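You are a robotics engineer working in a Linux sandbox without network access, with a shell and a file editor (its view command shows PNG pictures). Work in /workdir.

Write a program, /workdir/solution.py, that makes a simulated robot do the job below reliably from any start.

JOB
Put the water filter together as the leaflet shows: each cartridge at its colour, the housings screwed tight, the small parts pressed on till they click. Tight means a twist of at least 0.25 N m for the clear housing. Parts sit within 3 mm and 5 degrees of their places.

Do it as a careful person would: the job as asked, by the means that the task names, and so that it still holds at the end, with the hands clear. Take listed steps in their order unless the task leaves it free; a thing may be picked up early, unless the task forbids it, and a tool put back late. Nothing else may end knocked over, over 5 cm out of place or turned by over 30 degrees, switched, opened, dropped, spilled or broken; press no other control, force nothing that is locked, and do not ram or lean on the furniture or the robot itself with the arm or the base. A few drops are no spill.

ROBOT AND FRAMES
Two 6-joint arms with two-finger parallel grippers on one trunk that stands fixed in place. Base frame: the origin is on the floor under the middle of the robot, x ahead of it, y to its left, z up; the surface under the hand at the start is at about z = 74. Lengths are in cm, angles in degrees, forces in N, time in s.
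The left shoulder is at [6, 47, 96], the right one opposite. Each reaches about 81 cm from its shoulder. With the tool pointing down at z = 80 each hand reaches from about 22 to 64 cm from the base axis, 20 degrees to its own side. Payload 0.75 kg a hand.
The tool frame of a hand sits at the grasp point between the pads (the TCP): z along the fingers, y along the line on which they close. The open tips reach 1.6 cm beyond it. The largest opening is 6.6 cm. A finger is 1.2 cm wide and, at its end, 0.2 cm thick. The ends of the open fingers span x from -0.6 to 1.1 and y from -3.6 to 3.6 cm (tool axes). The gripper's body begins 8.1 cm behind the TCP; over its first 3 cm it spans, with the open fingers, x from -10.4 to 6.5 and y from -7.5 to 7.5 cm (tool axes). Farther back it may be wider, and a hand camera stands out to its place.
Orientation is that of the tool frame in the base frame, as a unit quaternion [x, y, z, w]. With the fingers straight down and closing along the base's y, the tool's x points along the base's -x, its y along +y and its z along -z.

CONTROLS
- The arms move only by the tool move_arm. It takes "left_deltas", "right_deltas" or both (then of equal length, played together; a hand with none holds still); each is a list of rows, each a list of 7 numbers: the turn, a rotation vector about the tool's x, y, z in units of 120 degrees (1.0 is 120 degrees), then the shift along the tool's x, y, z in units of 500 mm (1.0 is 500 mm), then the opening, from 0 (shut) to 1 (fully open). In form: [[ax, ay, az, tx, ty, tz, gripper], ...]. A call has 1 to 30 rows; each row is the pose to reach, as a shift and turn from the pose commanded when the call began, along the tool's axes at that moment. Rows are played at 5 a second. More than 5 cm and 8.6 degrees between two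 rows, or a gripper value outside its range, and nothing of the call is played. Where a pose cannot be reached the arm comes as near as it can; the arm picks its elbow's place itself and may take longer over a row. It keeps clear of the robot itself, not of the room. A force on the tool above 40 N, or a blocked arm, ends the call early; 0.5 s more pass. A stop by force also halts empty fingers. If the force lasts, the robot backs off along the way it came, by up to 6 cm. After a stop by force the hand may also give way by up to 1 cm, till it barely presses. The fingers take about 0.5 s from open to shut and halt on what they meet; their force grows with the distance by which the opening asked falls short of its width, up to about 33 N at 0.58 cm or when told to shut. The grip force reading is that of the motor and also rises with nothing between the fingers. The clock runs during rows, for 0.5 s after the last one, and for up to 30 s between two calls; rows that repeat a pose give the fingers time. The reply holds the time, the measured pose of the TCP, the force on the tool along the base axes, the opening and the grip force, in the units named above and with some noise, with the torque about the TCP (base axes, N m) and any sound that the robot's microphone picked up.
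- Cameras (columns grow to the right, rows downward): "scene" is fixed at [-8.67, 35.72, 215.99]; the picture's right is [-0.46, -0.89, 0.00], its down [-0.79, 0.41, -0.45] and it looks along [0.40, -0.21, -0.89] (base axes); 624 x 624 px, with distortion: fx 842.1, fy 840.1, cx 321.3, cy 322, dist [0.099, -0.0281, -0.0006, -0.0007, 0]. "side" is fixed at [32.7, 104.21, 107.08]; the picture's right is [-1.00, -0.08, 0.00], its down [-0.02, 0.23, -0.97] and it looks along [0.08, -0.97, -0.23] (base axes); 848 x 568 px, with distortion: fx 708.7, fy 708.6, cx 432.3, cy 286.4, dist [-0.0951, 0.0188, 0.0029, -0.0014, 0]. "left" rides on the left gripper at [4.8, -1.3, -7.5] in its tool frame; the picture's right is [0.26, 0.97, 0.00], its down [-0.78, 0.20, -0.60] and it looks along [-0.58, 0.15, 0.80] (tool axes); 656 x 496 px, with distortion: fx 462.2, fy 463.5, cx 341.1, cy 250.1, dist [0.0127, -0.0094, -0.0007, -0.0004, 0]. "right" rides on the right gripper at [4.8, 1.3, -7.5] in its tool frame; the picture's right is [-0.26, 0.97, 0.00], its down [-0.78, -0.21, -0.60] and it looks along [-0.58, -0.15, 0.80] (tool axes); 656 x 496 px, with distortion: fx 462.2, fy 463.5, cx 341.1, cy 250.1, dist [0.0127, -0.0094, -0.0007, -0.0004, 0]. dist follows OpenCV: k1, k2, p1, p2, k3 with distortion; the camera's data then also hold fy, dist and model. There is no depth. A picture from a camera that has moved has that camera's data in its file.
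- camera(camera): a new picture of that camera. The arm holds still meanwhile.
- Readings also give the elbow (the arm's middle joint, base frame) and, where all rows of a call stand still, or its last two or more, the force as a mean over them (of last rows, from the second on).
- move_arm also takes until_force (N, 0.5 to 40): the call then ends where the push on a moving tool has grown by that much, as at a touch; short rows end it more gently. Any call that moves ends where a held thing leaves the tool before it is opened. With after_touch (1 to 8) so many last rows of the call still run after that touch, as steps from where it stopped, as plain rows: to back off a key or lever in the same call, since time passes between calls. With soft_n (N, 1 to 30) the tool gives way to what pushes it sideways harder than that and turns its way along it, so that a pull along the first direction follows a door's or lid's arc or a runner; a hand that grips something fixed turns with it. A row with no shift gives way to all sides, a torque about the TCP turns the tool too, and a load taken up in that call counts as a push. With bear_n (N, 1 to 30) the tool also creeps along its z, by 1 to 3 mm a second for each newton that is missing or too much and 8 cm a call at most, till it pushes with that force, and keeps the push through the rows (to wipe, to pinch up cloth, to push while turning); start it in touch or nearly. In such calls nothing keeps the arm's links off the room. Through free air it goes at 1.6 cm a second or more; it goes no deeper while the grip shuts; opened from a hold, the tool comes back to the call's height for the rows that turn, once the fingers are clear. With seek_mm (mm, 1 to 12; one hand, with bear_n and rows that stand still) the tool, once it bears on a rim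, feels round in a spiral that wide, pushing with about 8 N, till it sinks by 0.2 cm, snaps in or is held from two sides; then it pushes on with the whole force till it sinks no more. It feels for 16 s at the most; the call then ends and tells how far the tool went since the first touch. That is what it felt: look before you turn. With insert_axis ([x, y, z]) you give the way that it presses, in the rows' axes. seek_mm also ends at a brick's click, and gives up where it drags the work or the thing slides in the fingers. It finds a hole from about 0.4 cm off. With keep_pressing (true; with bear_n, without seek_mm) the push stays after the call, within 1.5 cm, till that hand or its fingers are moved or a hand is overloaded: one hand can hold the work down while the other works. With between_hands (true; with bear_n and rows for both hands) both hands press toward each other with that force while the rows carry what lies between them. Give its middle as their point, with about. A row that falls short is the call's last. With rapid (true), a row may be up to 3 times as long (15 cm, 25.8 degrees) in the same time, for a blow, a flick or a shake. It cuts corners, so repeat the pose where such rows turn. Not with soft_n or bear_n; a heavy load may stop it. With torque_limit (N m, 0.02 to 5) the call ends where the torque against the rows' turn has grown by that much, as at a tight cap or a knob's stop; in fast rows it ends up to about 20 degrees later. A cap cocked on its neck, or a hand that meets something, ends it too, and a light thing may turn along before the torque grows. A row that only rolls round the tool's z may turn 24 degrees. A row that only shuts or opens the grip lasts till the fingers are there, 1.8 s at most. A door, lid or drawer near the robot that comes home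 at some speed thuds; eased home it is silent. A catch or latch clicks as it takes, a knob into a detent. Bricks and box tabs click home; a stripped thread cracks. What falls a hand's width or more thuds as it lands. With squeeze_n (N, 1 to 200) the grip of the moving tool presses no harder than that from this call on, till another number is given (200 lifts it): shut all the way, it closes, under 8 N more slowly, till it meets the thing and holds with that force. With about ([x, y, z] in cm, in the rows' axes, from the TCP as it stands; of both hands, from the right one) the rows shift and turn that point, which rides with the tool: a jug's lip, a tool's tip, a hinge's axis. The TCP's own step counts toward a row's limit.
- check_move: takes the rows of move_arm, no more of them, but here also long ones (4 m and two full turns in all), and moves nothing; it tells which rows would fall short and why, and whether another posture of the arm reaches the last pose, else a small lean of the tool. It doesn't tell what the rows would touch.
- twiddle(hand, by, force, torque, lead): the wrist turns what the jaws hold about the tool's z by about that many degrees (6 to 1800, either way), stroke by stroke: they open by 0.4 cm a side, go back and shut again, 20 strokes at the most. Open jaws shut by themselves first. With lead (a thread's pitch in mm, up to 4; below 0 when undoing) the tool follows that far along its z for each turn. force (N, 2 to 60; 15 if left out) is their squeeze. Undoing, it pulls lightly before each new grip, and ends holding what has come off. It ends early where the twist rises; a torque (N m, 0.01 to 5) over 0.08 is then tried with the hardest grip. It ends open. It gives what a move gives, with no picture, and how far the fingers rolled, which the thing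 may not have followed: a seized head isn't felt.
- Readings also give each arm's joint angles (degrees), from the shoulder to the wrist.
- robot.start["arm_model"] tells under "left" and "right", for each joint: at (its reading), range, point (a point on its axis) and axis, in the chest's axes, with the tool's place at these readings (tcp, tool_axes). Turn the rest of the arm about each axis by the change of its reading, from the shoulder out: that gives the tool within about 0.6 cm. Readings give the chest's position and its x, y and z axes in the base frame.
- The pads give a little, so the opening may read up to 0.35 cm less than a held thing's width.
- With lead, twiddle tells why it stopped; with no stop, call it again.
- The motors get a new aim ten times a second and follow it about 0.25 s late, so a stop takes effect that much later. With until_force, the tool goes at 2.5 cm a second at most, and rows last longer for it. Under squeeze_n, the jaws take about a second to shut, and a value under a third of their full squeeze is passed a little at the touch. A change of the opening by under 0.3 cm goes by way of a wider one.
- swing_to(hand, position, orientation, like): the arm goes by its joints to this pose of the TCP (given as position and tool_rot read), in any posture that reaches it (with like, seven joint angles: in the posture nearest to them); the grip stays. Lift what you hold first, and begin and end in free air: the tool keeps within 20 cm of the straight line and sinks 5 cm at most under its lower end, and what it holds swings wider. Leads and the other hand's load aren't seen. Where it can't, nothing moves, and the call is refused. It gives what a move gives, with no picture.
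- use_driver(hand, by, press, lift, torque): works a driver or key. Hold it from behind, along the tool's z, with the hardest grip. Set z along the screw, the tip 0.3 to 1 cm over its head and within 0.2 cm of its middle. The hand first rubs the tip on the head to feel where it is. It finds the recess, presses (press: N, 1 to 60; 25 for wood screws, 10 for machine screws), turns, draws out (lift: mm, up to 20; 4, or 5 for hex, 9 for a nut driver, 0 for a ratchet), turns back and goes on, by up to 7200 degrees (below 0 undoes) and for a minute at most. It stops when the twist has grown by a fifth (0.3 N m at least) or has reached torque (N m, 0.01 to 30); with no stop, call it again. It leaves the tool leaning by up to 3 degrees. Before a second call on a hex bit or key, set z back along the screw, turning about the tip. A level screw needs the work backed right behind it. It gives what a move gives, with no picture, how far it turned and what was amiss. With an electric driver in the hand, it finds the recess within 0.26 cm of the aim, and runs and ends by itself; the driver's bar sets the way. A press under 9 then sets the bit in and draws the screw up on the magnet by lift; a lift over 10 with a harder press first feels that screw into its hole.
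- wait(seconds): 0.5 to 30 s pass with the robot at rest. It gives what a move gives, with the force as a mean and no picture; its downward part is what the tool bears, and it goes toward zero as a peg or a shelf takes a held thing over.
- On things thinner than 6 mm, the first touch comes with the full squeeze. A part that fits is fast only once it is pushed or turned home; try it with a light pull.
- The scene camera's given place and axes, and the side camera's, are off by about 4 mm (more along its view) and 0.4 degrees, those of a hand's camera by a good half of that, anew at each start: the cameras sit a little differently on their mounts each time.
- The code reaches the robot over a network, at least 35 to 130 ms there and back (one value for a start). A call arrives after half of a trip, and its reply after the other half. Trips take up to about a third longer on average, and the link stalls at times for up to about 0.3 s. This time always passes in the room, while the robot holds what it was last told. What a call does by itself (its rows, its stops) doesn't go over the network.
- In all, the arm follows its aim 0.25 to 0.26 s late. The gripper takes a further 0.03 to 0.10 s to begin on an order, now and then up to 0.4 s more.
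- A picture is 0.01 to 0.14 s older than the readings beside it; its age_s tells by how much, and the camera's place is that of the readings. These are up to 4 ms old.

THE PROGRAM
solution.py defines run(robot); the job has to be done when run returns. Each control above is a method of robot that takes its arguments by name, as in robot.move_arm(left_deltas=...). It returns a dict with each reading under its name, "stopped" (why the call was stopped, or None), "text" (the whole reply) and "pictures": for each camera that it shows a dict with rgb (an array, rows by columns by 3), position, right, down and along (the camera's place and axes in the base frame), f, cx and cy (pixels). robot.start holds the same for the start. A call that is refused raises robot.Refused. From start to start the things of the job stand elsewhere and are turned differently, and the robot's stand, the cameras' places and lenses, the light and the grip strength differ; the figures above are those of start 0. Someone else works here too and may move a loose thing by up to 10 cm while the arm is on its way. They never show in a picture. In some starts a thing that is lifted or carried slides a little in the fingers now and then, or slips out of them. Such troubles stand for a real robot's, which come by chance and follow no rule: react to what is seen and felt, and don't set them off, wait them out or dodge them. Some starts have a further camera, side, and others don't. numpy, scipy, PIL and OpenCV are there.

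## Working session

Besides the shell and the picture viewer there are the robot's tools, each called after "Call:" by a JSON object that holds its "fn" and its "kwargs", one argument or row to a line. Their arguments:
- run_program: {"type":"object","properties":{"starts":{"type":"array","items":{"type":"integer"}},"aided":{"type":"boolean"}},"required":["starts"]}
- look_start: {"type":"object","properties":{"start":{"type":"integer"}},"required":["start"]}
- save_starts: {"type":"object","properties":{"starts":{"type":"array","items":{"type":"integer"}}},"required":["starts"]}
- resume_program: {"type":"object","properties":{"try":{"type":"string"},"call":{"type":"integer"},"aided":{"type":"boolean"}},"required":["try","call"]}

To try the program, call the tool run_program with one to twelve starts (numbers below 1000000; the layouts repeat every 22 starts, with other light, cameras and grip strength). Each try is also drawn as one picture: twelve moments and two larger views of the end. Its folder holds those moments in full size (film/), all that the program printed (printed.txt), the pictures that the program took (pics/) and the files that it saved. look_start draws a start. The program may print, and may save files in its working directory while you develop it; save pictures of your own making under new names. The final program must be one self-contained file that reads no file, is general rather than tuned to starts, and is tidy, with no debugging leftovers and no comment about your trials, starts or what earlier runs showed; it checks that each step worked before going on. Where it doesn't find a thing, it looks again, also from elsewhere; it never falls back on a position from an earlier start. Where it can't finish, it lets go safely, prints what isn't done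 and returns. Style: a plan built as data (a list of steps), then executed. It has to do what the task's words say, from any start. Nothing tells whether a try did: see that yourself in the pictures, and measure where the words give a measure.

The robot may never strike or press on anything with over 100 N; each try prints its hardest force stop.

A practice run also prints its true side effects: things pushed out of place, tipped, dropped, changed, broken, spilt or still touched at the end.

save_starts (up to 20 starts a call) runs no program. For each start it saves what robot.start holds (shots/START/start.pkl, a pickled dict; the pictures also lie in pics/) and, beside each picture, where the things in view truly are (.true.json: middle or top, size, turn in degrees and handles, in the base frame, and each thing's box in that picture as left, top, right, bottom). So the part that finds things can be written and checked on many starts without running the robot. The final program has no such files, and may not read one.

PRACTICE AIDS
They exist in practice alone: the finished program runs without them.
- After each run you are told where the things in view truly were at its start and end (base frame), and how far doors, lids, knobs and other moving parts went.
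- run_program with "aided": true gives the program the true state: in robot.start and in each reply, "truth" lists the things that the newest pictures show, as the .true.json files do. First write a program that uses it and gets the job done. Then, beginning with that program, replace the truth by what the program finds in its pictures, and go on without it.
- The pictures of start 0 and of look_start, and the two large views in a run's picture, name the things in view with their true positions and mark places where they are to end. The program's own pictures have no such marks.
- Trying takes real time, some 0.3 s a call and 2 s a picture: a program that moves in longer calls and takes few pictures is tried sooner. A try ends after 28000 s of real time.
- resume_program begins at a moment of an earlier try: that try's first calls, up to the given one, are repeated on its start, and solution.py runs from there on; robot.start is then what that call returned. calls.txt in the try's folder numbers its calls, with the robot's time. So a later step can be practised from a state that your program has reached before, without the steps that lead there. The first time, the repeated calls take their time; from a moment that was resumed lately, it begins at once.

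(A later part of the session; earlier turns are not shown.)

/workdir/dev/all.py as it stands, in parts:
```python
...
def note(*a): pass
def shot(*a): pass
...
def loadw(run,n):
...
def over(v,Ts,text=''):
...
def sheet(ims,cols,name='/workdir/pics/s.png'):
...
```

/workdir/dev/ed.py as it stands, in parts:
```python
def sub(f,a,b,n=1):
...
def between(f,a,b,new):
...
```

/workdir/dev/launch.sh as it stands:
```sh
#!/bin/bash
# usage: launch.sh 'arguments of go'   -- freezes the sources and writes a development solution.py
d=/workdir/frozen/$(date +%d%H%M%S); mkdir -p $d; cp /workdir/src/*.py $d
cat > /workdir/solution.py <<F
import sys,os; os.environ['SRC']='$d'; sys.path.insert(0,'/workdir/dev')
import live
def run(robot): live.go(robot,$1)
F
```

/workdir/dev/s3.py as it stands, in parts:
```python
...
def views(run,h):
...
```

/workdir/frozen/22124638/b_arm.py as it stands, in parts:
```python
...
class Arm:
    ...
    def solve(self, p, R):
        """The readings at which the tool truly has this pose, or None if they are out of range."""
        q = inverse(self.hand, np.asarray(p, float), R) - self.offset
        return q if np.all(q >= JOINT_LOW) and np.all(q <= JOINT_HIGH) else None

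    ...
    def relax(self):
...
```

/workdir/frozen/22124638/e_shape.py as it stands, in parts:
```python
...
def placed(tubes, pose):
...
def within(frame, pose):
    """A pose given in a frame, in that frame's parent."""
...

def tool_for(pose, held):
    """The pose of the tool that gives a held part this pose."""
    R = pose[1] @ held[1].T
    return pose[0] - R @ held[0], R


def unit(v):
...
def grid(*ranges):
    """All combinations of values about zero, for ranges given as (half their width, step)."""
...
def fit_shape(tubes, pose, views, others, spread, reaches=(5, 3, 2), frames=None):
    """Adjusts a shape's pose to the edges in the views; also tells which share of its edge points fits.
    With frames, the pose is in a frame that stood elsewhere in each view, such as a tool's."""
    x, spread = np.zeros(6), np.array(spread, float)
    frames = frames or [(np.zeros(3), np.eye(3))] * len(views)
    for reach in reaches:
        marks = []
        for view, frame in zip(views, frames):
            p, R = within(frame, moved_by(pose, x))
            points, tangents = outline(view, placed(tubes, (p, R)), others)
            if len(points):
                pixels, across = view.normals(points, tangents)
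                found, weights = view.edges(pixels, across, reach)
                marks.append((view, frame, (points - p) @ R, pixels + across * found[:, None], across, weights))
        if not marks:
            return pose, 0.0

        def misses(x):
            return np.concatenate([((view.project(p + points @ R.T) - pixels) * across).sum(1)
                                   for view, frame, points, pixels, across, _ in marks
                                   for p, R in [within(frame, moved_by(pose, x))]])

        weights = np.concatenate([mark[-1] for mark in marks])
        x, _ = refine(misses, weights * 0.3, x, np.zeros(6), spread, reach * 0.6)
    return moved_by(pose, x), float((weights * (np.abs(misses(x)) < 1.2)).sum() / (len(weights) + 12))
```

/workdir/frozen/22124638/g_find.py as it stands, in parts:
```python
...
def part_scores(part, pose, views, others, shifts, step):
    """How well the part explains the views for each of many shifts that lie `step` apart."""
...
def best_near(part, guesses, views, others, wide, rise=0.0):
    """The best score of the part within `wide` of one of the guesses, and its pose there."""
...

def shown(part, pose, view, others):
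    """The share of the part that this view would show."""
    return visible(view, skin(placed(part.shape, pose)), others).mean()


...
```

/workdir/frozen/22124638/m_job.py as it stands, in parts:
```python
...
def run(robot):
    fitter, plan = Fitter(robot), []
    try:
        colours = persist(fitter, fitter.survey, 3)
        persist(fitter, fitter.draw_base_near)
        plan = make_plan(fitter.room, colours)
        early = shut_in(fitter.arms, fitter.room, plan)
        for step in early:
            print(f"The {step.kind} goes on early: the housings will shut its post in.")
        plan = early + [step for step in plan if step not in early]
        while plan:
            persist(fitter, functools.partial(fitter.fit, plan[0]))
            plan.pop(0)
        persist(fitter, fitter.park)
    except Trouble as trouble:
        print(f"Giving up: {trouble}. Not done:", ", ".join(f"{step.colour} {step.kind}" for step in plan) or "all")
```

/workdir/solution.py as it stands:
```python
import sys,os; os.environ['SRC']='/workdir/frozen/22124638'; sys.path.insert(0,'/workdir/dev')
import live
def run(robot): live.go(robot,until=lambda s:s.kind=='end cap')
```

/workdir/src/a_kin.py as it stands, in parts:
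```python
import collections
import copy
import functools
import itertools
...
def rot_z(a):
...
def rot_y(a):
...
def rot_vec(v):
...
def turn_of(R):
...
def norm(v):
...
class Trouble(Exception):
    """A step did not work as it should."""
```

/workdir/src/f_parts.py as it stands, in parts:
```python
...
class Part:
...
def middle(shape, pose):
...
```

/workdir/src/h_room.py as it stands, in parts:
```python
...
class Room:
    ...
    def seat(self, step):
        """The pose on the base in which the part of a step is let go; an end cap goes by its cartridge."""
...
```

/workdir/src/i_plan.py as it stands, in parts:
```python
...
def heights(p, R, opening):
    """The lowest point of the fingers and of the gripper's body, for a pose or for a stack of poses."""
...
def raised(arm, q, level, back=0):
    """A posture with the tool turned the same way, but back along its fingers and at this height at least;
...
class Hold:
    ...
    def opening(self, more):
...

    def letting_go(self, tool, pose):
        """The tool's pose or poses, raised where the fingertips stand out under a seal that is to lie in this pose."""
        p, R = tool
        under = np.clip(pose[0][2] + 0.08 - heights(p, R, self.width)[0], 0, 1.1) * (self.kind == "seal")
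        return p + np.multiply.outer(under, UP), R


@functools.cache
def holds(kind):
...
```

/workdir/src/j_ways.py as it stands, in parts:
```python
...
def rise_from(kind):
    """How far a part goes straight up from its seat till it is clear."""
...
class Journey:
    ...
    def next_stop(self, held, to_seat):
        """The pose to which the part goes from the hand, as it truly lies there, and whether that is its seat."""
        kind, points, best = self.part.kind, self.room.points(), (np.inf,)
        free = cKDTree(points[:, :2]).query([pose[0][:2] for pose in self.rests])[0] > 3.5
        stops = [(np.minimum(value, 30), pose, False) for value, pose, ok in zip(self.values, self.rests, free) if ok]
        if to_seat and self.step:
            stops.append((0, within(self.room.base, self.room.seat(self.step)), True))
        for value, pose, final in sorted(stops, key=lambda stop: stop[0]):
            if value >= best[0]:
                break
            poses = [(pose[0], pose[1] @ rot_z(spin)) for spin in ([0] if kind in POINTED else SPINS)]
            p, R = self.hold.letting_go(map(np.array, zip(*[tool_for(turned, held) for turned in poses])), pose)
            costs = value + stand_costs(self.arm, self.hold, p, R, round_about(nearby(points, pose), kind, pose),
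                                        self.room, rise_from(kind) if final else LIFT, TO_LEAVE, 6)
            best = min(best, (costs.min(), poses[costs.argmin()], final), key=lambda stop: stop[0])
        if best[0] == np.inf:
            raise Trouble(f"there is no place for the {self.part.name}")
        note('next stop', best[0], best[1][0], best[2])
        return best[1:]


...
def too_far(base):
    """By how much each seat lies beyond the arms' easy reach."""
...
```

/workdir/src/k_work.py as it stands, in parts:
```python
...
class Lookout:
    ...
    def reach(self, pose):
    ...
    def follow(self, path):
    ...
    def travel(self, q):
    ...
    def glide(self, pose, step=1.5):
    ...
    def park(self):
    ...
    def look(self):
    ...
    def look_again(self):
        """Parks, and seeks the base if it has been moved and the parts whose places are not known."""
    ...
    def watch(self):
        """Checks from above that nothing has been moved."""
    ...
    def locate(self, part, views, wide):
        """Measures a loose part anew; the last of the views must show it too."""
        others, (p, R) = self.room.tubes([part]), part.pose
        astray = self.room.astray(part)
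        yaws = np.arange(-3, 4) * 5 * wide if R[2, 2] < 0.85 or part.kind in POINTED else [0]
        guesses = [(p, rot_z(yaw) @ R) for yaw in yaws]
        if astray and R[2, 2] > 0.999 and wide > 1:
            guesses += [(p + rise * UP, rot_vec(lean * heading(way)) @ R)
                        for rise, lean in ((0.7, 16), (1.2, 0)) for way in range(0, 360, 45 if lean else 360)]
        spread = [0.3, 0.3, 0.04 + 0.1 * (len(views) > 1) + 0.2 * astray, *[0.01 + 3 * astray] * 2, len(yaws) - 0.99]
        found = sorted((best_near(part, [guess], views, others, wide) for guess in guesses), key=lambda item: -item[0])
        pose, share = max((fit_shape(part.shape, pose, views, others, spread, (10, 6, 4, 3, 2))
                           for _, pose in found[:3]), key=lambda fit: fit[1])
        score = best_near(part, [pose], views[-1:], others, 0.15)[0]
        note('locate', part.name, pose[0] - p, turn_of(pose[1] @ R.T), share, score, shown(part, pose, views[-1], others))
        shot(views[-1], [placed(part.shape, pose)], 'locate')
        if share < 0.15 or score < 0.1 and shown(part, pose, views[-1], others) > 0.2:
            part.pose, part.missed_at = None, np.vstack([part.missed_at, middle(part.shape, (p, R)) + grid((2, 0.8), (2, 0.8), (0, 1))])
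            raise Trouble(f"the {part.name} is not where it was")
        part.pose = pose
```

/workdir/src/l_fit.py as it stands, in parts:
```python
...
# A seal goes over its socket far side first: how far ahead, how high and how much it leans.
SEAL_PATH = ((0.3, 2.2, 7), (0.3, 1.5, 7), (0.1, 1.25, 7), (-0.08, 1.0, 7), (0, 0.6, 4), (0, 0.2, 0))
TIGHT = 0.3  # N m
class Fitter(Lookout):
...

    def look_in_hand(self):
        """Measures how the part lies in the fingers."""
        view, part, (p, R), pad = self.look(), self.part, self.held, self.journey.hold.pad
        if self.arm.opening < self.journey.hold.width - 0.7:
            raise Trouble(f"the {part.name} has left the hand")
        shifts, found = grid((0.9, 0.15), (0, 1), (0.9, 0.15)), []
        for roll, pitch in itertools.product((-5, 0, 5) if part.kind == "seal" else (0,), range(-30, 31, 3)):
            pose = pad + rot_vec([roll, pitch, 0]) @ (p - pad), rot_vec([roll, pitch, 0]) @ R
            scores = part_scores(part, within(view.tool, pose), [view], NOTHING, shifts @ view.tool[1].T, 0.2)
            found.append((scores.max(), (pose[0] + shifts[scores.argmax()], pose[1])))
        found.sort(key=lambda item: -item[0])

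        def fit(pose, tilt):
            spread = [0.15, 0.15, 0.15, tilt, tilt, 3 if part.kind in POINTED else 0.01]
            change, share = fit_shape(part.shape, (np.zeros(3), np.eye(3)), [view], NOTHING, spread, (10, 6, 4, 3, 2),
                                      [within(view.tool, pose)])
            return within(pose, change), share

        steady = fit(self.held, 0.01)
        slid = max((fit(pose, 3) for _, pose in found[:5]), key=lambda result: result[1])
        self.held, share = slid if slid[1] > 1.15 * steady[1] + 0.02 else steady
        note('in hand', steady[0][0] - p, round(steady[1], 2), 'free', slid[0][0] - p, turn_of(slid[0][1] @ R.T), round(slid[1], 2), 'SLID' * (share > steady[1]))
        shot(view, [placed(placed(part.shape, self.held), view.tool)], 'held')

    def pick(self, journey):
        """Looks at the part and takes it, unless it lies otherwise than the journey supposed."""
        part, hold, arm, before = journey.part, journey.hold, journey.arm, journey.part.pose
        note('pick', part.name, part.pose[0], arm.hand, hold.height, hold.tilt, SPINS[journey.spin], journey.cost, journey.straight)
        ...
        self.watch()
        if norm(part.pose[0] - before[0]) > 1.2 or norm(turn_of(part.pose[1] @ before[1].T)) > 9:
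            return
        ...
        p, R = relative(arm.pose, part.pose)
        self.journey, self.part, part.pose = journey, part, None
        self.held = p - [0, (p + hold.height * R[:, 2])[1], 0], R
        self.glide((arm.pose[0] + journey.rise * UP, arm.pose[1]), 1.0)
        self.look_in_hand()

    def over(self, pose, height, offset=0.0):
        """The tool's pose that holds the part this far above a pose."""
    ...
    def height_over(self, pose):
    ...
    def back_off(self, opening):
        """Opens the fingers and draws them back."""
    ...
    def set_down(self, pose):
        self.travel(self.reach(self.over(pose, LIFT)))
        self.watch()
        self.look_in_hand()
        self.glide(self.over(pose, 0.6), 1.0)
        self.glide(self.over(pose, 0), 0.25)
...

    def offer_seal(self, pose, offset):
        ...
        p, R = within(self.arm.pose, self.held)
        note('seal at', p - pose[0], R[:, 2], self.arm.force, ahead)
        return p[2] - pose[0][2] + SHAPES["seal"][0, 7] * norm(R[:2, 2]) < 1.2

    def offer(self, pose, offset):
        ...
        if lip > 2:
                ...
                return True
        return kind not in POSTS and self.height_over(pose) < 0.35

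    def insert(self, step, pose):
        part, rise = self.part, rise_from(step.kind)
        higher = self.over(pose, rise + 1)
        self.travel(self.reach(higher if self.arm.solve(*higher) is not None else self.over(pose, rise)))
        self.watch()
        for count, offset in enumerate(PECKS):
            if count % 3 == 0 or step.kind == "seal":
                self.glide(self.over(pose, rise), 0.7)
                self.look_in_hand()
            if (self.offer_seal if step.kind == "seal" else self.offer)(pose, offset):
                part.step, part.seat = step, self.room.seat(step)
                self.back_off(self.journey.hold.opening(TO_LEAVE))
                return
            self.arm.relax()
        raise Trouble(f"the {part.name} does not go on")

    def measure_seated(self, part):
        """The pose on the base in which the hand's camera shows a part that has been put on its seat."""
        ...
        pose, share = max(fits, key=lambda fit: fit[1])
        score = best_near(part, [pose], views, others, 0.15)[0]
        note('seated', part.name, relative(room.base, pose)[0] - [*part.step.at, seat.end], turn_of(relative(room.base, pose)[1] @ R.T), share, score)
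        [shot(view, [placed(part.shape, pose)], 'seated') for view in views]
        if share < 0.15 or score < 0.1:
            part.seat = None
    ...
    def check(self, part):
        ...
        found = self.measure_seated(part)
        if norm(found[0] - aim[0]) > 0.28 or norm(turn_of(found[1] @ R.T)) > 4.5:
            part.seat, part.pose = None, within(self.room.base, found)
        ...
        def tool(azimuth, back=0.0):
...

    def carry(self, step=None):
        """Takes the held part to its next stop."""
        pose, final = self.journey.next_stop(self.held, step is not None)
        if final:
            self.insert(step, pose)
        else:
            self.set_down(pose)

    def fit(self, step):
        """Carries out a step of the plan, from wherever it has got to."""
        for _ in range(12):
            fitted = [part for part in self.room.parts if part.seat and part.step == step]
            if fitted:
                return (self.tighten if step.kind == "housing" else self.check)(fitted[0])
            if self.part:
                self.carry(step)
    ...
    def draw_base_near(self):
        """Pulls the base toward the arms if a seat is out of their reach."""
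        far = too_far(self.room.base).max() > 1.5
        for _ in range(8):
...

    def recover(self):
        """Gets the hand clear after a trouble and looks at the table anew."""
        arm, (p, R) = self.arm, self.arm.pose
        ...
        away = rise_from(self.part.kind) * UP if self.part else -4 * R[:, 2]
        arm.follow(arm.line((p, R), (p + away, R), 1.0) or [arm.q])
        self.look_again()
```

View /workdir/pics/s.png

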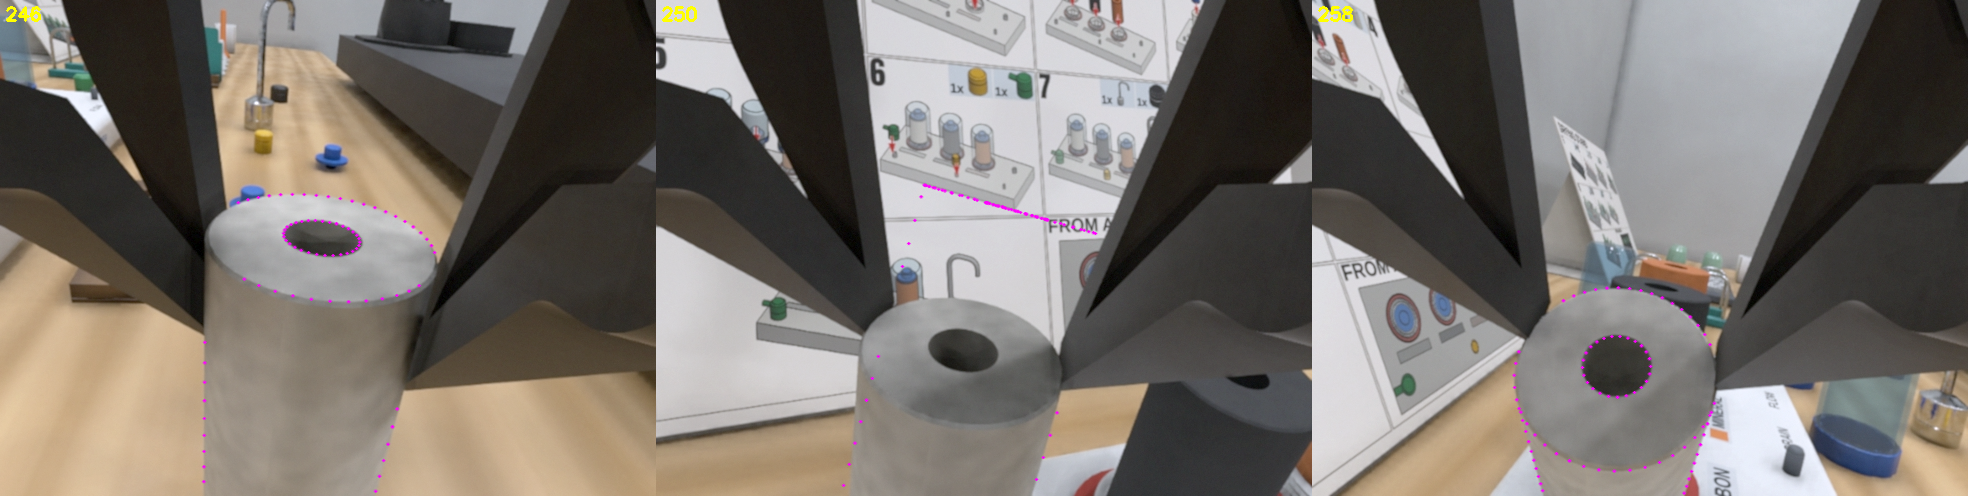

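```bash
cd /workdir; cat dev/ed.py; cat > /tmp/e1.py <<'E'
import sys; sys.path.insert(0,'/workdir/dev')
from ed import *
sub('g','''def shown(part, pose, view, others):''','''def any_slant(part, centre, views, others):
    """The pose of any slant, with the part's middle near a spot, that suits the views best; and how well it does."""
    both_ends = part.kind in ("seal", "cartridge")
    turns = [rot_z(yaw) @ rot_y(pitch) for pitch in range(0, 91 if both_ends else 181, 18)
             for yaw in np.arange(0, 360, 18 / max(np.sin(np.radians(pitch)), 0.05))]
    if part.kind == "spout":
        turns = [R @ rot_z(roll) for R in turns[::2] for roll in range(0, 360, 45)]

    def best(poses, wide, count):
        found = sorted((best_near(part, [pose], views, others, wide, wide) for pose in poses), key=lambda f: -f[0])
        return [pose for _, pose in found[:count]]

    poses = best([(centre - middle(part.shape, (np.zeros(3), R)), R) for R in turns], 3.0, 10)
    if part.kind == "elbow":
        poses = [(p, R @ rot_z(roll)) for p, R in poses[:4] for roll in range(0, 360, 20)]
    fits = [fit_shape(part.shape, pose, views, others, [0.4] * 3 + [8] * 3, (14, 10, 6, 4, 3, 2))
            for pose in best(poses, 0.9, 8)]
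    (p, R), share = max(fits, key=lambda fit: fit[1] * best_near(part, [fit[0]], views, others, 0.15)[0])
    if both_ends and R[2, 2] < 0:
        p, R = p + part.shape[0, 5] * R[:, 2], R @ rot_y(180)
    return (p, R), share


def held_pose(part, held, pad, views):
    """How a part lies in the fingers, and how well that suits the views. It may have slid from where it was,
    most likely downward, and turned about the pad."""
    (p, R), seal = held, part.kind == "seal"
    down = unit(-views[0].tool[1][2] * [1, 0, 1])
    slides = grid((0.9, 0.18), (2.2, 0.18)) + [0, 1.3]
    shifts = slides @ [np.cross([0, 1, 0], down), down]

    def likely(across, sunk, pitch):
        return 1 / (1 + (across / 2.5) ** 2 + (np.minimum(sunk, 0) / 1.8) ** 2 + (pitch / 35) ** 2)

    def fit(pose, tilt):
        spread = [0.15, 0.15, 0.15, tilt, tilt, 3 if part.kind in POINTED else 0.01]
        change, share = fit_shape(part.shape, (np.zeros(3), np.eye(3)), views, NOTHING, spread, (10, 6, 4, 3, 2),
                                  [within(view.tool, pose) for view in views])
        return within(pose, change), share

    found = []
    for roll, pitch in itertools.product((-5, 0, 5) if seal else (0,), range(-45, 46, 3)):
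        turn = rot_vec([roll, pitch, 0])
        pose = pad + turn @ (p - pad), turn @ R
        scores = likely(*slides.T, pitch) * sum(
            part_scores(part, within(view.tool, pose), [view], NOTHING, shifts @ view.tool[1].T, 0.2) for view in views)
        k = scores.argmax()
        found.append((scores[k], likely(*slides[k], pitch), (pose[0] + shifts[k], pose[1])))
    found.sort(key=lambda item: -item[0])
    chance, slid = max(((chance, fit(pose, 3)) for _, chance, pose in found[:6]), key=lambda f: f[0] * f[1][1])
    steady = fit(held, 0.01)
    return slid if chance * slid[1] > 1.12 * steady[1] + 0.02 else steady


def shown(part, pose, view, others):''')
E
python /tmp/e1.py; export OMP_NUM_THREADS=1 OPENBLAS_NUM_THREADS=1; cat > /tmp/t1.py <<'E'
import sys; sys.path.insert(0,'/workdir/dev')
from all import *
import glob
for run in ('025_start4','025_start1'):
  for f in sorted(glob.glob(f'/workdir/runs/{run}/v*_held.jpg')):
    n=int(f.split('/v')[-1][:4]); v=loadw(run,n)
    if run=='025_start1' and 180<n<270: continue
    colour,kind=v.part.split(' ',1); part=Part(kind,colour); pad=np.array([GRIPS[kind][0][2],0,GRIPS[kind][0][3]])
    held=v.held if n!=258 else loadw(run,246).held
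    t=time.time(); q,s=held_pose(part,held,pad,[v])
    print(run,n,v.part,round(s,2),q[0]-held[0],turn_of(q[1]@held[1].T),round(time.time()-t,1))
part=Part('cartridge','white')
vs=[loadw('025_start4',n) for n in (268,270)]; t=time.time()
pose,share=any_slant(part,np.array([59.4,18.5,80.5]),vs,NOTHING); print(pose[0],pose[1][:,2],share,time.time()-t)
sheet([over(v,[placed(part.shape,pose)]) for v in vs],2)
E
python /tmp/t1.py
```

```text
def sub(f,a,b,n=1):
    f='/workdir/src/'+[x for x in __import__('os').listdir('/workdir/src') if x.startswith(f)][0]
    s=open(f).read(); assert a in s,(f,a); open(f,'w').write(s.replace(a,b,n))
def between(f,a,b,new):
    f='/workdir/src/'+[x for x in __import__('os').listdir('/workdir/src') if x.startswith(f)][0]
    s=open(f).read(); i=s.index(a); j=s.index(b,i) if b else len(s); open(f,'w').write(s[:i]+new+s[j:])
025_start4 55 red seal 0.8 [-0.2   0.   -0.04] [4.45 0.21 0.37] 0.6
025_start4 60 red seal 0.77 [-0.01  0.    0.03] [ 0.2   0.83 -0.08] 0.6
025_start4 71 red seal 0.61 [-0.03  0.01  0.06] [ 0.  0. -0.] 0.6
025_start4 90 red seal 0.72 [-0.01  0.02 -0.13] [-3.6   1.19 -0.65] 0.6
025_start4 94 red seal 0.73 [ 0.01 -0.   -0.01] [ 0.  0. -0.] 0.6
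025_start4 105 red seal 0.62 [ 0.01  0.   -0.01] [-0.58  6.91  0.29] 0.6
025_start4 108 red seal 0.75 [-0.01 -0.    0.01] [ 0.  0. -0.] 0.6
025_start4 116 red seal 0.59 [-0.02 -0.01  0.05] [-0.39  3.03  0.03] 0.6
025_start4 119 red seal 0.77 [-0.    0.    0.01] [-0.  0.  0.] 0.6
025_start4 128 red seal 0.61 [-0.  0.  0.] [ 0.  0. -0.] 0.6
025_start4 148 red seal 0.77 [-0.06  0.01 -0.07] [3.3  0.9  1.52] 0.6
025_start4 152 red seal 0.84 [-0.01  0.    0.02] [ 0. -0. -0.] 0.6
025_start4 163 red seal 0.64 [-0.04  0.    0.08] [ 0.  0. -0.] 0.6
025_start4 183 orange cartridge 0.63 [-0.06  0.02 -0.03] [-0.  0.  0.] 0.2
025_start4 187 orange cartridge 0.68 [-0.02  0.    0.02] [-0.  0.  0.] 0.2
025_start4 214 black cartridge 0.69 [-0.03 -0.04  0.  ] [ 0.56  0.83 -0.3 ] 0.2
025_start4 218 black cartridge 0.62 [0.   0.   0.01] [ 0. -0. -0.] 0.2
025_start4 246 white cartridge 0.74 [-0.    0.02 -0.1 ] [ 0.09  0.57 -0.04] 0.2
025_start4 250 white cartridge 0.57 [1.84 0.06 1.65] [-0.66  5.67  0.36] 0.2
025_start4 258 white cartridge 0.74 [-0.9  -0.08  2.94] [  0.54 -17.08  -0.16] 0.2
025_start1 60 red seal 0.82 [-0.22  0.01  0.05] [ 4.24 -0.18  0.51] 0.6
025_start1 64 red seal 0.75 [ 0.01 -0.   -0.01] [-0.  0.  0.] 0.6
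025_start1 74 red seal 0.67 [ 0. -0. -0.] [-0.  0.  0.] 0.6
025_start1 93 red seal 0.76 [-0.25 -0.01 -0.18] [ 7.54 -0.37 -1.25] 0.6
025_start1 96 red seal 0.77 [-0.   -0.    0.01] [-0. -0. -0.] 0.6
025_start1 119 red seal 0.83 [-0.23 -0.01 -0.  ] [ 1.11  0.35 -0.74] 0.6
025_start1 123 red seal 0.79 [ 0.  0. -0.] [ 0. -0. -0.] 0.6
025_start1 131 red seal 0.36 [ 0.01  0.01 -0.06] [ 0. -0. -0.] 0.6
025_start1 155 red seal 0.84 [-0.17  0.04 -0.11] [-3.75 -0.86  2.53] 0.6
025_start1 159 red seal 0.76 [ 0.02  0.01 -0.11] [-6.41  1.37  1.21] 0.6
025_start1 170 red seal 0.74 [0. 0. 0.] [-0. -0.  0.] 0.6
025_start1 173 red seal 0.77 [ 0. -0. -0.] [-0. -0.  0.] 0.6
025_start1 274 red seal 0.69 [ 0.01  0.   -0.03] [-0. -0.  0.] 0.6
025_start1 277 red seal 0.7 [-0. -0. -0.] [-0.  0.  0.] 0.6
025_start1 321 red seal 0.74 [-0.01  0.02  0.08] [2.5  0.08 1.7 ] 0.6
025_start1 325 red seal 0.76 [ 0.   -0.01  0.01] [-0. -0.  0.] 0.6
025_start1 336 red seal 0.4 [ 0.02 -0.01 -0.06] [-0. -0.  0.] 0.6
025_start1 355 black cartridge 0.8 [-0.07  0.01  0.09] [-0.  0.  0.] 0.2
025_start1 359 black cartridge 0.81 [0.   0.   0.01] [-0.  0.  0.] 0.2
025_start1 385 orange cartridge 0.71 [-0.22  0.    0.19] [ 0.  0. -0.] 0.2
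025_start1 388 orange cartridge 0.75 [-0.    0.01  0.02] [-0. -0.  0.] 0.2
025_start1 412 orange cartridge 0.75 [-0.07 -0.02 -0.02] [-0.  0.  0.] 0.2
025_start1 416 orange cartridge 0.75 [-0.   -0.01  0.01] [-0.  0.  0.] 0.2
025_start1 449 white cartridge 0.72 [ 0.   -0.05  0.01] [ 0.73  0.62 -0.38] 0.2
025_start1 453 white cartridge 0.68 [0. 0. 0.] [-0.  0.  0.] 0.2
[58.77 14.31 79.9 ] [0.02 0.96 0.26] 0.7307215332984924 5.2802894115448
```

View /workdir/pics/s.png

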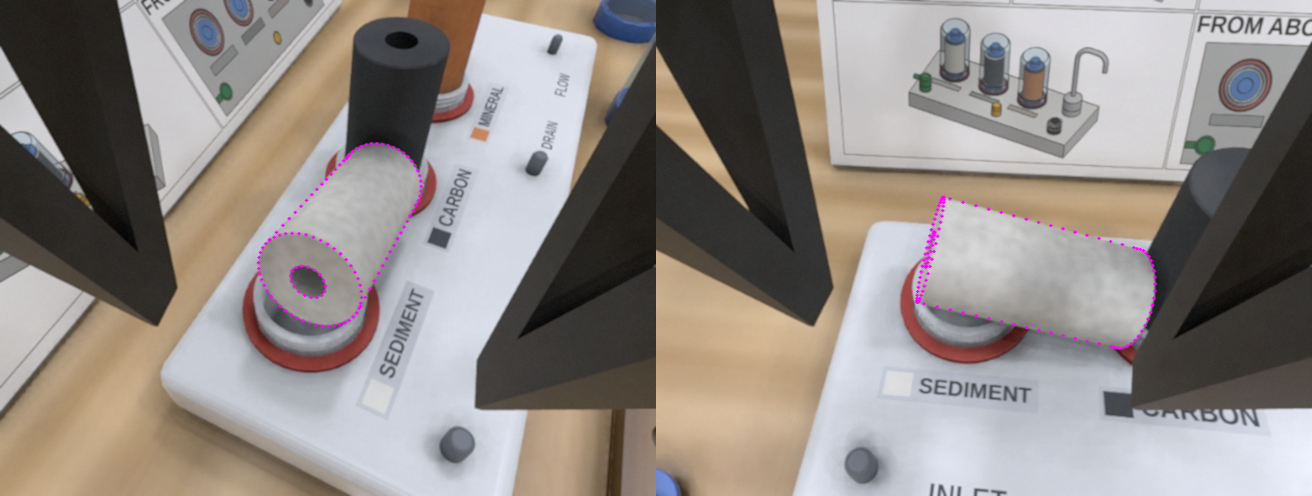

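```bash
cd /workdir; cat > /tmp/e2.py <<'E'
import sys; sys.path.insert(0,'/workdir/dev')
from ed import *
sub('e','''def tool_for(''','''def differ(a, b, shift, turn):
    """Whether two poses lie farther apart than this."""
    return bool(norm(a[0] - b[0]) > shift or norm(turn_of(a[1] @ b[1].T)) > turn)


def tool_for(''')
sub('b','''np.all(q >= JOINT_LOW) and np.all(q <= JOINT_HIGH)''','''np.all(q >= JOINT_LOW - 1.5) and np.all(q <= JOINT_HIGH + 1.5)''')
between('i','    def letting_go(','@functools.cache','''    def under(self, tool, pose):
        """How far the fingertips stand out under a seal in this pose, for the tool's pose or poses."""
        return np.maximum(pose[0][2] - heights(*tool, self.width)[0], 0) * (self.kind == "seal")

    def letting_go(self, tool, pose):
        """The tool's pose or poses, raised till the fingertips are level with this pose of a seal."""
        return tool[0] + np.multiply.outer(self.under(tool, pose), UP), tool[1]


''')
sub('j','''        if to_seat and self.step:
''','''        if to_seat and self.step and self.hold.under(tool_for(ORIGIN, held), ORIGIN) < 1.0:
''')
sub('a','HANDS = ','ORIGIN = (np.zeros(3), np.eye(3))\nHANDS = ')
sub('e','frames or [(np.zeros(3), np.eye(3))] * len(views)','frames or [ORIGIN] * len(views)')
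sub('g','fit_shape(part.shape, (np.zeros(3), np.eye(3)), views','fit_shape(part.shape, ORIGIN, views')
between('k','''        score = best_near(part, [pose], views[-1:]''',None,'''        if share < 0.45 and len(views) > 1 and wide > 1:
            pose, share = max((pose, share), any_slant(part, middle(part.shape, (p, R)), views, others),
                              key=lambda fit: fit[1])
            note('any slant', share)
        score = best_near(part, [pose], views[-1:], others, 0.15)[0]
        note('locate', part.name, pose[0] - p, turn_of(pose[1] @ R.T), share, score, shown(part, pose, views[-1], others))
        shot(views[-1], [placed(part.shape, pose)], 'locate')
        if share < 0.3 or score < 0.15 and shown(part, pose, views[-1], others) > 0.2:
            part.pose = None
            part.missed_at = np.vstack([part.missed_at, middle(part.shape, (p, R)) + grid((2, 0.8), (2, 0.8), (0, 1))])
            raise Trouble(f"the {part.name} is not where it was")
        part.pose = pose
''')
between('l','    def look_in_hand(','    def pick(','''    def look_in_hand(self, clear=True):
        """Measures how the part lies in the fingers and tells if it has slid.
        In clear air a doubtful picture is backed by one from higher up."""
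        views, part, before, hold = [self.look()], self.part, self.held, self.journey.hold
        if self.arm.opening < hold.width - 0.7:
            raise Trouble(f"the {part.name} has left the hand")
        self.held, share = held_pose(part, before, hold.pad, views)
        if clear and (share < 0.35 or differ(before, self.held, 0.6, 9)):
            self.follow(self.arm.arc(self.arm.q, raised(self.arm, self.arm.q, self.arm.pose[0][2] + 2)))
            views.append(self.look())
            self.held, share = held_pose(part, before, hold.pad, views)
        note('in hand', self.held[0] - before[0], turn_of(self.held[1] @ before[1].T), share, len(views))
        shot(views[-1], [placed(placed(part.shape, self.held), views[-1].tool)], 'held')
        return differ(before, self.held, 0.5, 4)

''')
sub('l','if norm(part.pose[0] - before[0]) > 1.2 or norm(turn_of(part.pose[1] @ before[1].T)) > 9:','if differ(part.pose, before, 1.2, 9):')
sub('l','''self.journey, self.part, part.pose = journey, part, None
''','''self.journey, self.part, part.pose, part.missed_at = journey, part, None, np.zeros((0, 3))
''')
sub('l','''        self.travel(self.reach(self.over(pose, LIFT)))
        self.watch()
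        self.look_in_hand()
        self.glide(self.over(pose, 0.6), 1.0)''','''        self.glide(self.over(pose, 0.6), 1.0)''')
sub('l','(0, 0.6, 4), (0, 0.2, 0))','(0, 0.6, 4), (0, 0.15, 0))')
sub('l','''        self.look_in_hand()
        p, R = within(self.arm.pose, self.held)
        note('seal at\'''','''        self.look_in_hand(clear=False)
        p, R = within(self.arm.pose, self.held)
        note('seal at\'''')
sub('l','norm(R[:2, 2]) < 1.2','norm(R[:2, 2]) < 1.25')
sub('l','''        return kind not in POSTS and self.height_over(pose) < 0.35
''','''        self.look_in_hand(clear=False)
        note('home?', within(arm.pose, self.held)[0] - pose[0], within(arm.pose, self.held)[1][:, 2])
        return kind not in POSTS and not differ(within(arm.pose, self.held), pose, 0.45, 8)
''')
between('l','    def insert(','    def measure_seated(','''    def insert(self, step, pose):
        """Offers the part to its seat till it goes home or slides in the fingers."""
        part, seal = self.part, step.kind == "seal"
        for offset in PECKS[:4] if seal else PECKS:
            if (self.offer_seal if seal else self.offer)(pose, offset):
                part.step, part.seat = step, self.room.seat(step)
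                return self.back_off(self.journey.hold.opening(TO_LEAVE))
            self.arm.relax()
            self.glide(self.over(pose, rise_from(step.kind)), 0.7)
            if self.look_in_hand():
                return
        self.measured_by = None
        raise Trouble(f"the {part.name} does not go on")

''')
sub('l','''        score = best_near(part, [pose], views, others, 0.15)[0]
''','''        if share < 0.4:
            pose, share = max((pose, share), any_slant(part, middle(part.shape, pose), views, others),
                              key=lambda fit: fit[1])
            note('any slant', share)
        score = best_near(part, [pose], views, others, 0.15)[0]
''')
sub('l','if share < 0.15 or score < 0.1:','if share < 0.3 or score < 0.15:')
sub('l','if norm(found[0] - aim[0]) > 0.28 or norm(turn_of(found[1] @ R.T)) > 4.5:','if differ(found, aim, 0.28, 4.5):')
between('l','    def carry(','    def fit(','''    def carry(self, step=None):
        """Takes the held part to its next stop and leaves it there, unless it slides on the way."""
        pose, final = self.journey.next_stop(self.held, step is not None and self.measured_by is self.arm)
        rise = rise_from(self.part.kind) if final else LIFT
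        higher = self.over(pose, rise + 1)
        self.travel(self.reach(higher if self.arm.solve(*higher) is not None else self.over(pose, rise)))
        self.watch()
        if self.look_in_hand():
            return
        if final:
            self.insert(step, pose)
        else:
            self.set_down(pose)

''')
sub('l','for _ in range(12):\n            fitted','for _ in range(16):\n            fitted')
sub('l','''    def recover(self):
        """Gets the hand clear after a trouble and looks at the table anew."""''','''    def get_clear(self):
        """Draws the hand back from what it touches."""''')
sub('l','''or [arm.q])
        self.look_again()
''','''or [arm.q])

    def recover(self):
        self.get_clear()
        self.look_again()

    def leave_off(self):
        """Puts down what the hand holds and parks."""
        self.get_clear()
        for _ in range(4):
            if self.part:
                self.carry()
        self.park()
''')
sub('l','too_far(self.room.base).max() > 1.5','too_far(self.room.base).max() > 1.8')
sub('m','''        print(f"Giving up: {trouble}. Not done:", ", ".join(f"{step.colour} {step.kind}" for step in plan) or "all")
''','''        print(f"Giving up: {trouble}. Not done:", ", ".join(f"{step.colour} {step.kind}" for step in plan) or "all")
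        if fitter.room:
            with contextlib.suppress(Trouble, robot.Refused):
                fitter.leave_off()
''')
sub('a','import copy\n','import contextlib\nimport copy\n')
E
python /tmp/e2.py && dev/launch.sh "resume=('025_start1',468)"
```

```text
(no output)
```

Call:
{"fn": "resume_program", "kwargs": {
  "try": "025_start1",
  "call": 468
}}

```text
start 1: the program ran to its end; ended at 640 s after 13 calls; force stops 0; side effects: filter end0 is still touched; picture: runs/026_start1/film.png
truly, at the start (base frame, cm): filter base middle [57.2, -1.4, 76.7], turned -90.0 degrees; red seal middle [49.2, 36.3, 75.8], turned 90.0 degrees; sediment cartridge middle [37.5, 16.4, 77.9], turned 95.0 degrees; blue end cap middle [49.6, 21.7, 75.1], turned -154.0 degrees; red seal middle [58.2, 36.4, 75.8], turned 90.0 degrees; carbon cartridge middle [64.8, 22.3, 77.9], turned 19.0 degrees; blue end cap middle [44.6, -10.5, 75.1], turned -127.0 degrees; red seal middle [67.2, 36.5, 75.8], turned 90.0 degrees; mineral cartridge middle [67.9, 6.4, 77.9], turned 82.0 degrees; blue end cap middle [31.1, 3.6, 75.1], turned -44.0 degrees; clear housing middle [33.6, -19.2, 78.8], turned -138.0 degrees; clear housing middle [55.6, -33.6, 78.8], turned 34.0 degrees; clear housing middle [76.3, -32.1, 78.8], turned -122.0 degrees; swan neck spout middle [45.4, -36.4, 81.8], turned 146.0 degrees; flow knob middle [57.2, -25.6, 75.2], turned 5.0 degrees; green inlet elbow middle [33.0, -7.0, 75.5], turned 91.0 degrees
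truly, at the end (base frame, cm): filter base middle [57.2, -1.4, 76.7], turned -90.0 degrees; red seal middle [59.7, 2.2, 77.8], turned -47.0 degrees; sediment cartridge middle [59.7, 10.6, 81.5], turned -5.0 degrees; blue end cap middle [49.8, 21.7, 78.7], turned -154.0 degrees; red seal middle [59.6, -6.4, 77.8], turned 7.0 degrees; carbon cartridge middle [59.7, 2.1, 81.5], turned -51.0 degrees; blue end cap middle [44.6, -10.5, 75.1], turned -127.0 degrees; red seal middle [59.7, 10.6, 77.8], turned -168.0 degrees; mineral cartridge middle [59.7, -6.3, 81.5], turned 32.0 degrees; blue end cap middle [31.1, 3.6, 75.1], turned -44.0 degrees; clear housing middle [33.6, -19.2, 78.8], turned -138.0 degrees; clear housing middle [55.6, -33.6, 78.8], turned 34.0 degrees; clear housing middle [76.3, -32.1, 78.8], turned -122.0 degrees; swan neck spout middle [45.4, -36.4, 81.8], turned 146.0 degrees; flow knob middle [57.2, -25.6, 75.2], turned 5.0 degrees; green inlet elbow middle [33.0, -7.0, 75.5], turned 91.0 degrees
ended by TypeError("'map' object is not subscriptable")
```

```bash
cd /workdir; python - <<'E'
import sys; sys.path.insert(0,'/workdir/dev')
from ed import *
sub('j','''p, R = self.hold.letting_go(map(np.array, zip(*[tool_for(turned, held) for turned in poses])), pose)''','''tools = [np.array(stack) for stack in zip(*[tool_for(turned, held) for turned in poses])]
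            p, R = self.hold.letting_go(tools, pose)''')
E
dev/launch.sh "resume=('025_start1',468)"
```

```text
(no output)
```

Call:
{"fn": "resume_program", "kwargs": {
  "try": "025_start1",
  "call": 468
}}

```text
start 1: the program ran to its end; ended at 1914 s after 786 calls; force stops 0; side effects: none; picture: runs/027_start1/film.png
truly, at the start (base frame, cm): filter base middle [57.2, -1.4, 76.7], turned -90.0 degrees; red seal middle [49.2, 36.3, 75.8], turned 90.0 degrees; sediment cartridge middle [37.5, 16.4, 77.9], turned 95.0 degrees; blue end cap middle [49.6, 21.7, 75.1], turned -154.0 degrees; red seal middle [58.2, 36.4, 75.8], turned 90.0 degrees; carbon cartridge middle [64.8, 22.3, 77.9], turned 19.0 degrees; blue end cap middle [44.6, -10.5, 75.1], turned -127.0 degrees; red seal middle [67.2, 36.5, 75.8], turned 90.0 degrees; mineral cartridge middle [67.9, 6.4, 77.9], turned 82.0 degrees; blue end cap middle [31.1, 3.6, 75.1], turned -44.0 degrees; clear housing middle [33.6, -19.2, 78.8], turned -138.0 degrees; clear housing middle [55.6, -33.6, 78.8], turned 34.0 degrees; clear housing middle [76.3, -32.1, 78.8], turned -122.0 degrees; swan neck spout middle [45.4, -36.4, 81.8], turned 146.0 degrees; flow knob middle [57.2, -25.6, 75.2], turned 5.0 degrees; green inlet elbow middle [33.0, -7.0, 75.5], turned 91.0 degrees
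truly, at the end (base frame, cm): filter base middle [57.1, -1.3, 76.7], turned -90.0 degrees; red seal middle [59.6, 2.3, 77.8], turned -47.0 degrees; sediment cartridge middle [59.7, 10.7, 81.5], turned -5.0 degrees; blue end cap middle [59.7, 2.2, 85.7], turned -61.0 degrees; red seal middle [59.6, -6.3, 77.8], turned 7.0 degrees; carbon cartridge middle [59.7, 2.2, 81.5], turned -49.0 degrees; blue end cap middle [59.7, 10.7, 85.7], turned -97.0 degrees; red seal middle [59.7, 10.7, 77.8], turned -167.0 degrees; mineral cartridge middle [59.6, -6.3, 81.5], turned 33.0 degrees; blue end cap middle [59.7, -6.2, 85.7], turned -151.0 degrees; clear housing middle [59.6, 2.2, 82.8], turned -123.0 degrees; clear housing middle [59.6, -6.3, 82.8], turned 145.0 degrees; clear housing middle [59.7, 10.7, 82.8], turned -71.0 degrees; swan neck spout middle [60.0, -17.1, 85.4], turned -91.0 degrees; flow knob middle [53.0, -14.7, 79.0], turned 5.0 degrees; green inlet elbow middle [52.6, 14.4, 79.3], turned -91.0 degrees
Trying again: the chrome spout has left the hand.
Trying again: no hand can bring the chrome spout there.
Trying again: no hand can bring the chrome spout there.
Trying again: no hand can bring the chrome spout there.
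Trying again: no hand can bring the chrome spout there.
Trying again: no hand can bring the chrome spout there.
Trying again: no hand can bring the chrome spout there.
Trying again: no hand can bring the chrome spout there.
ended by Trouble('it failed too often')
```

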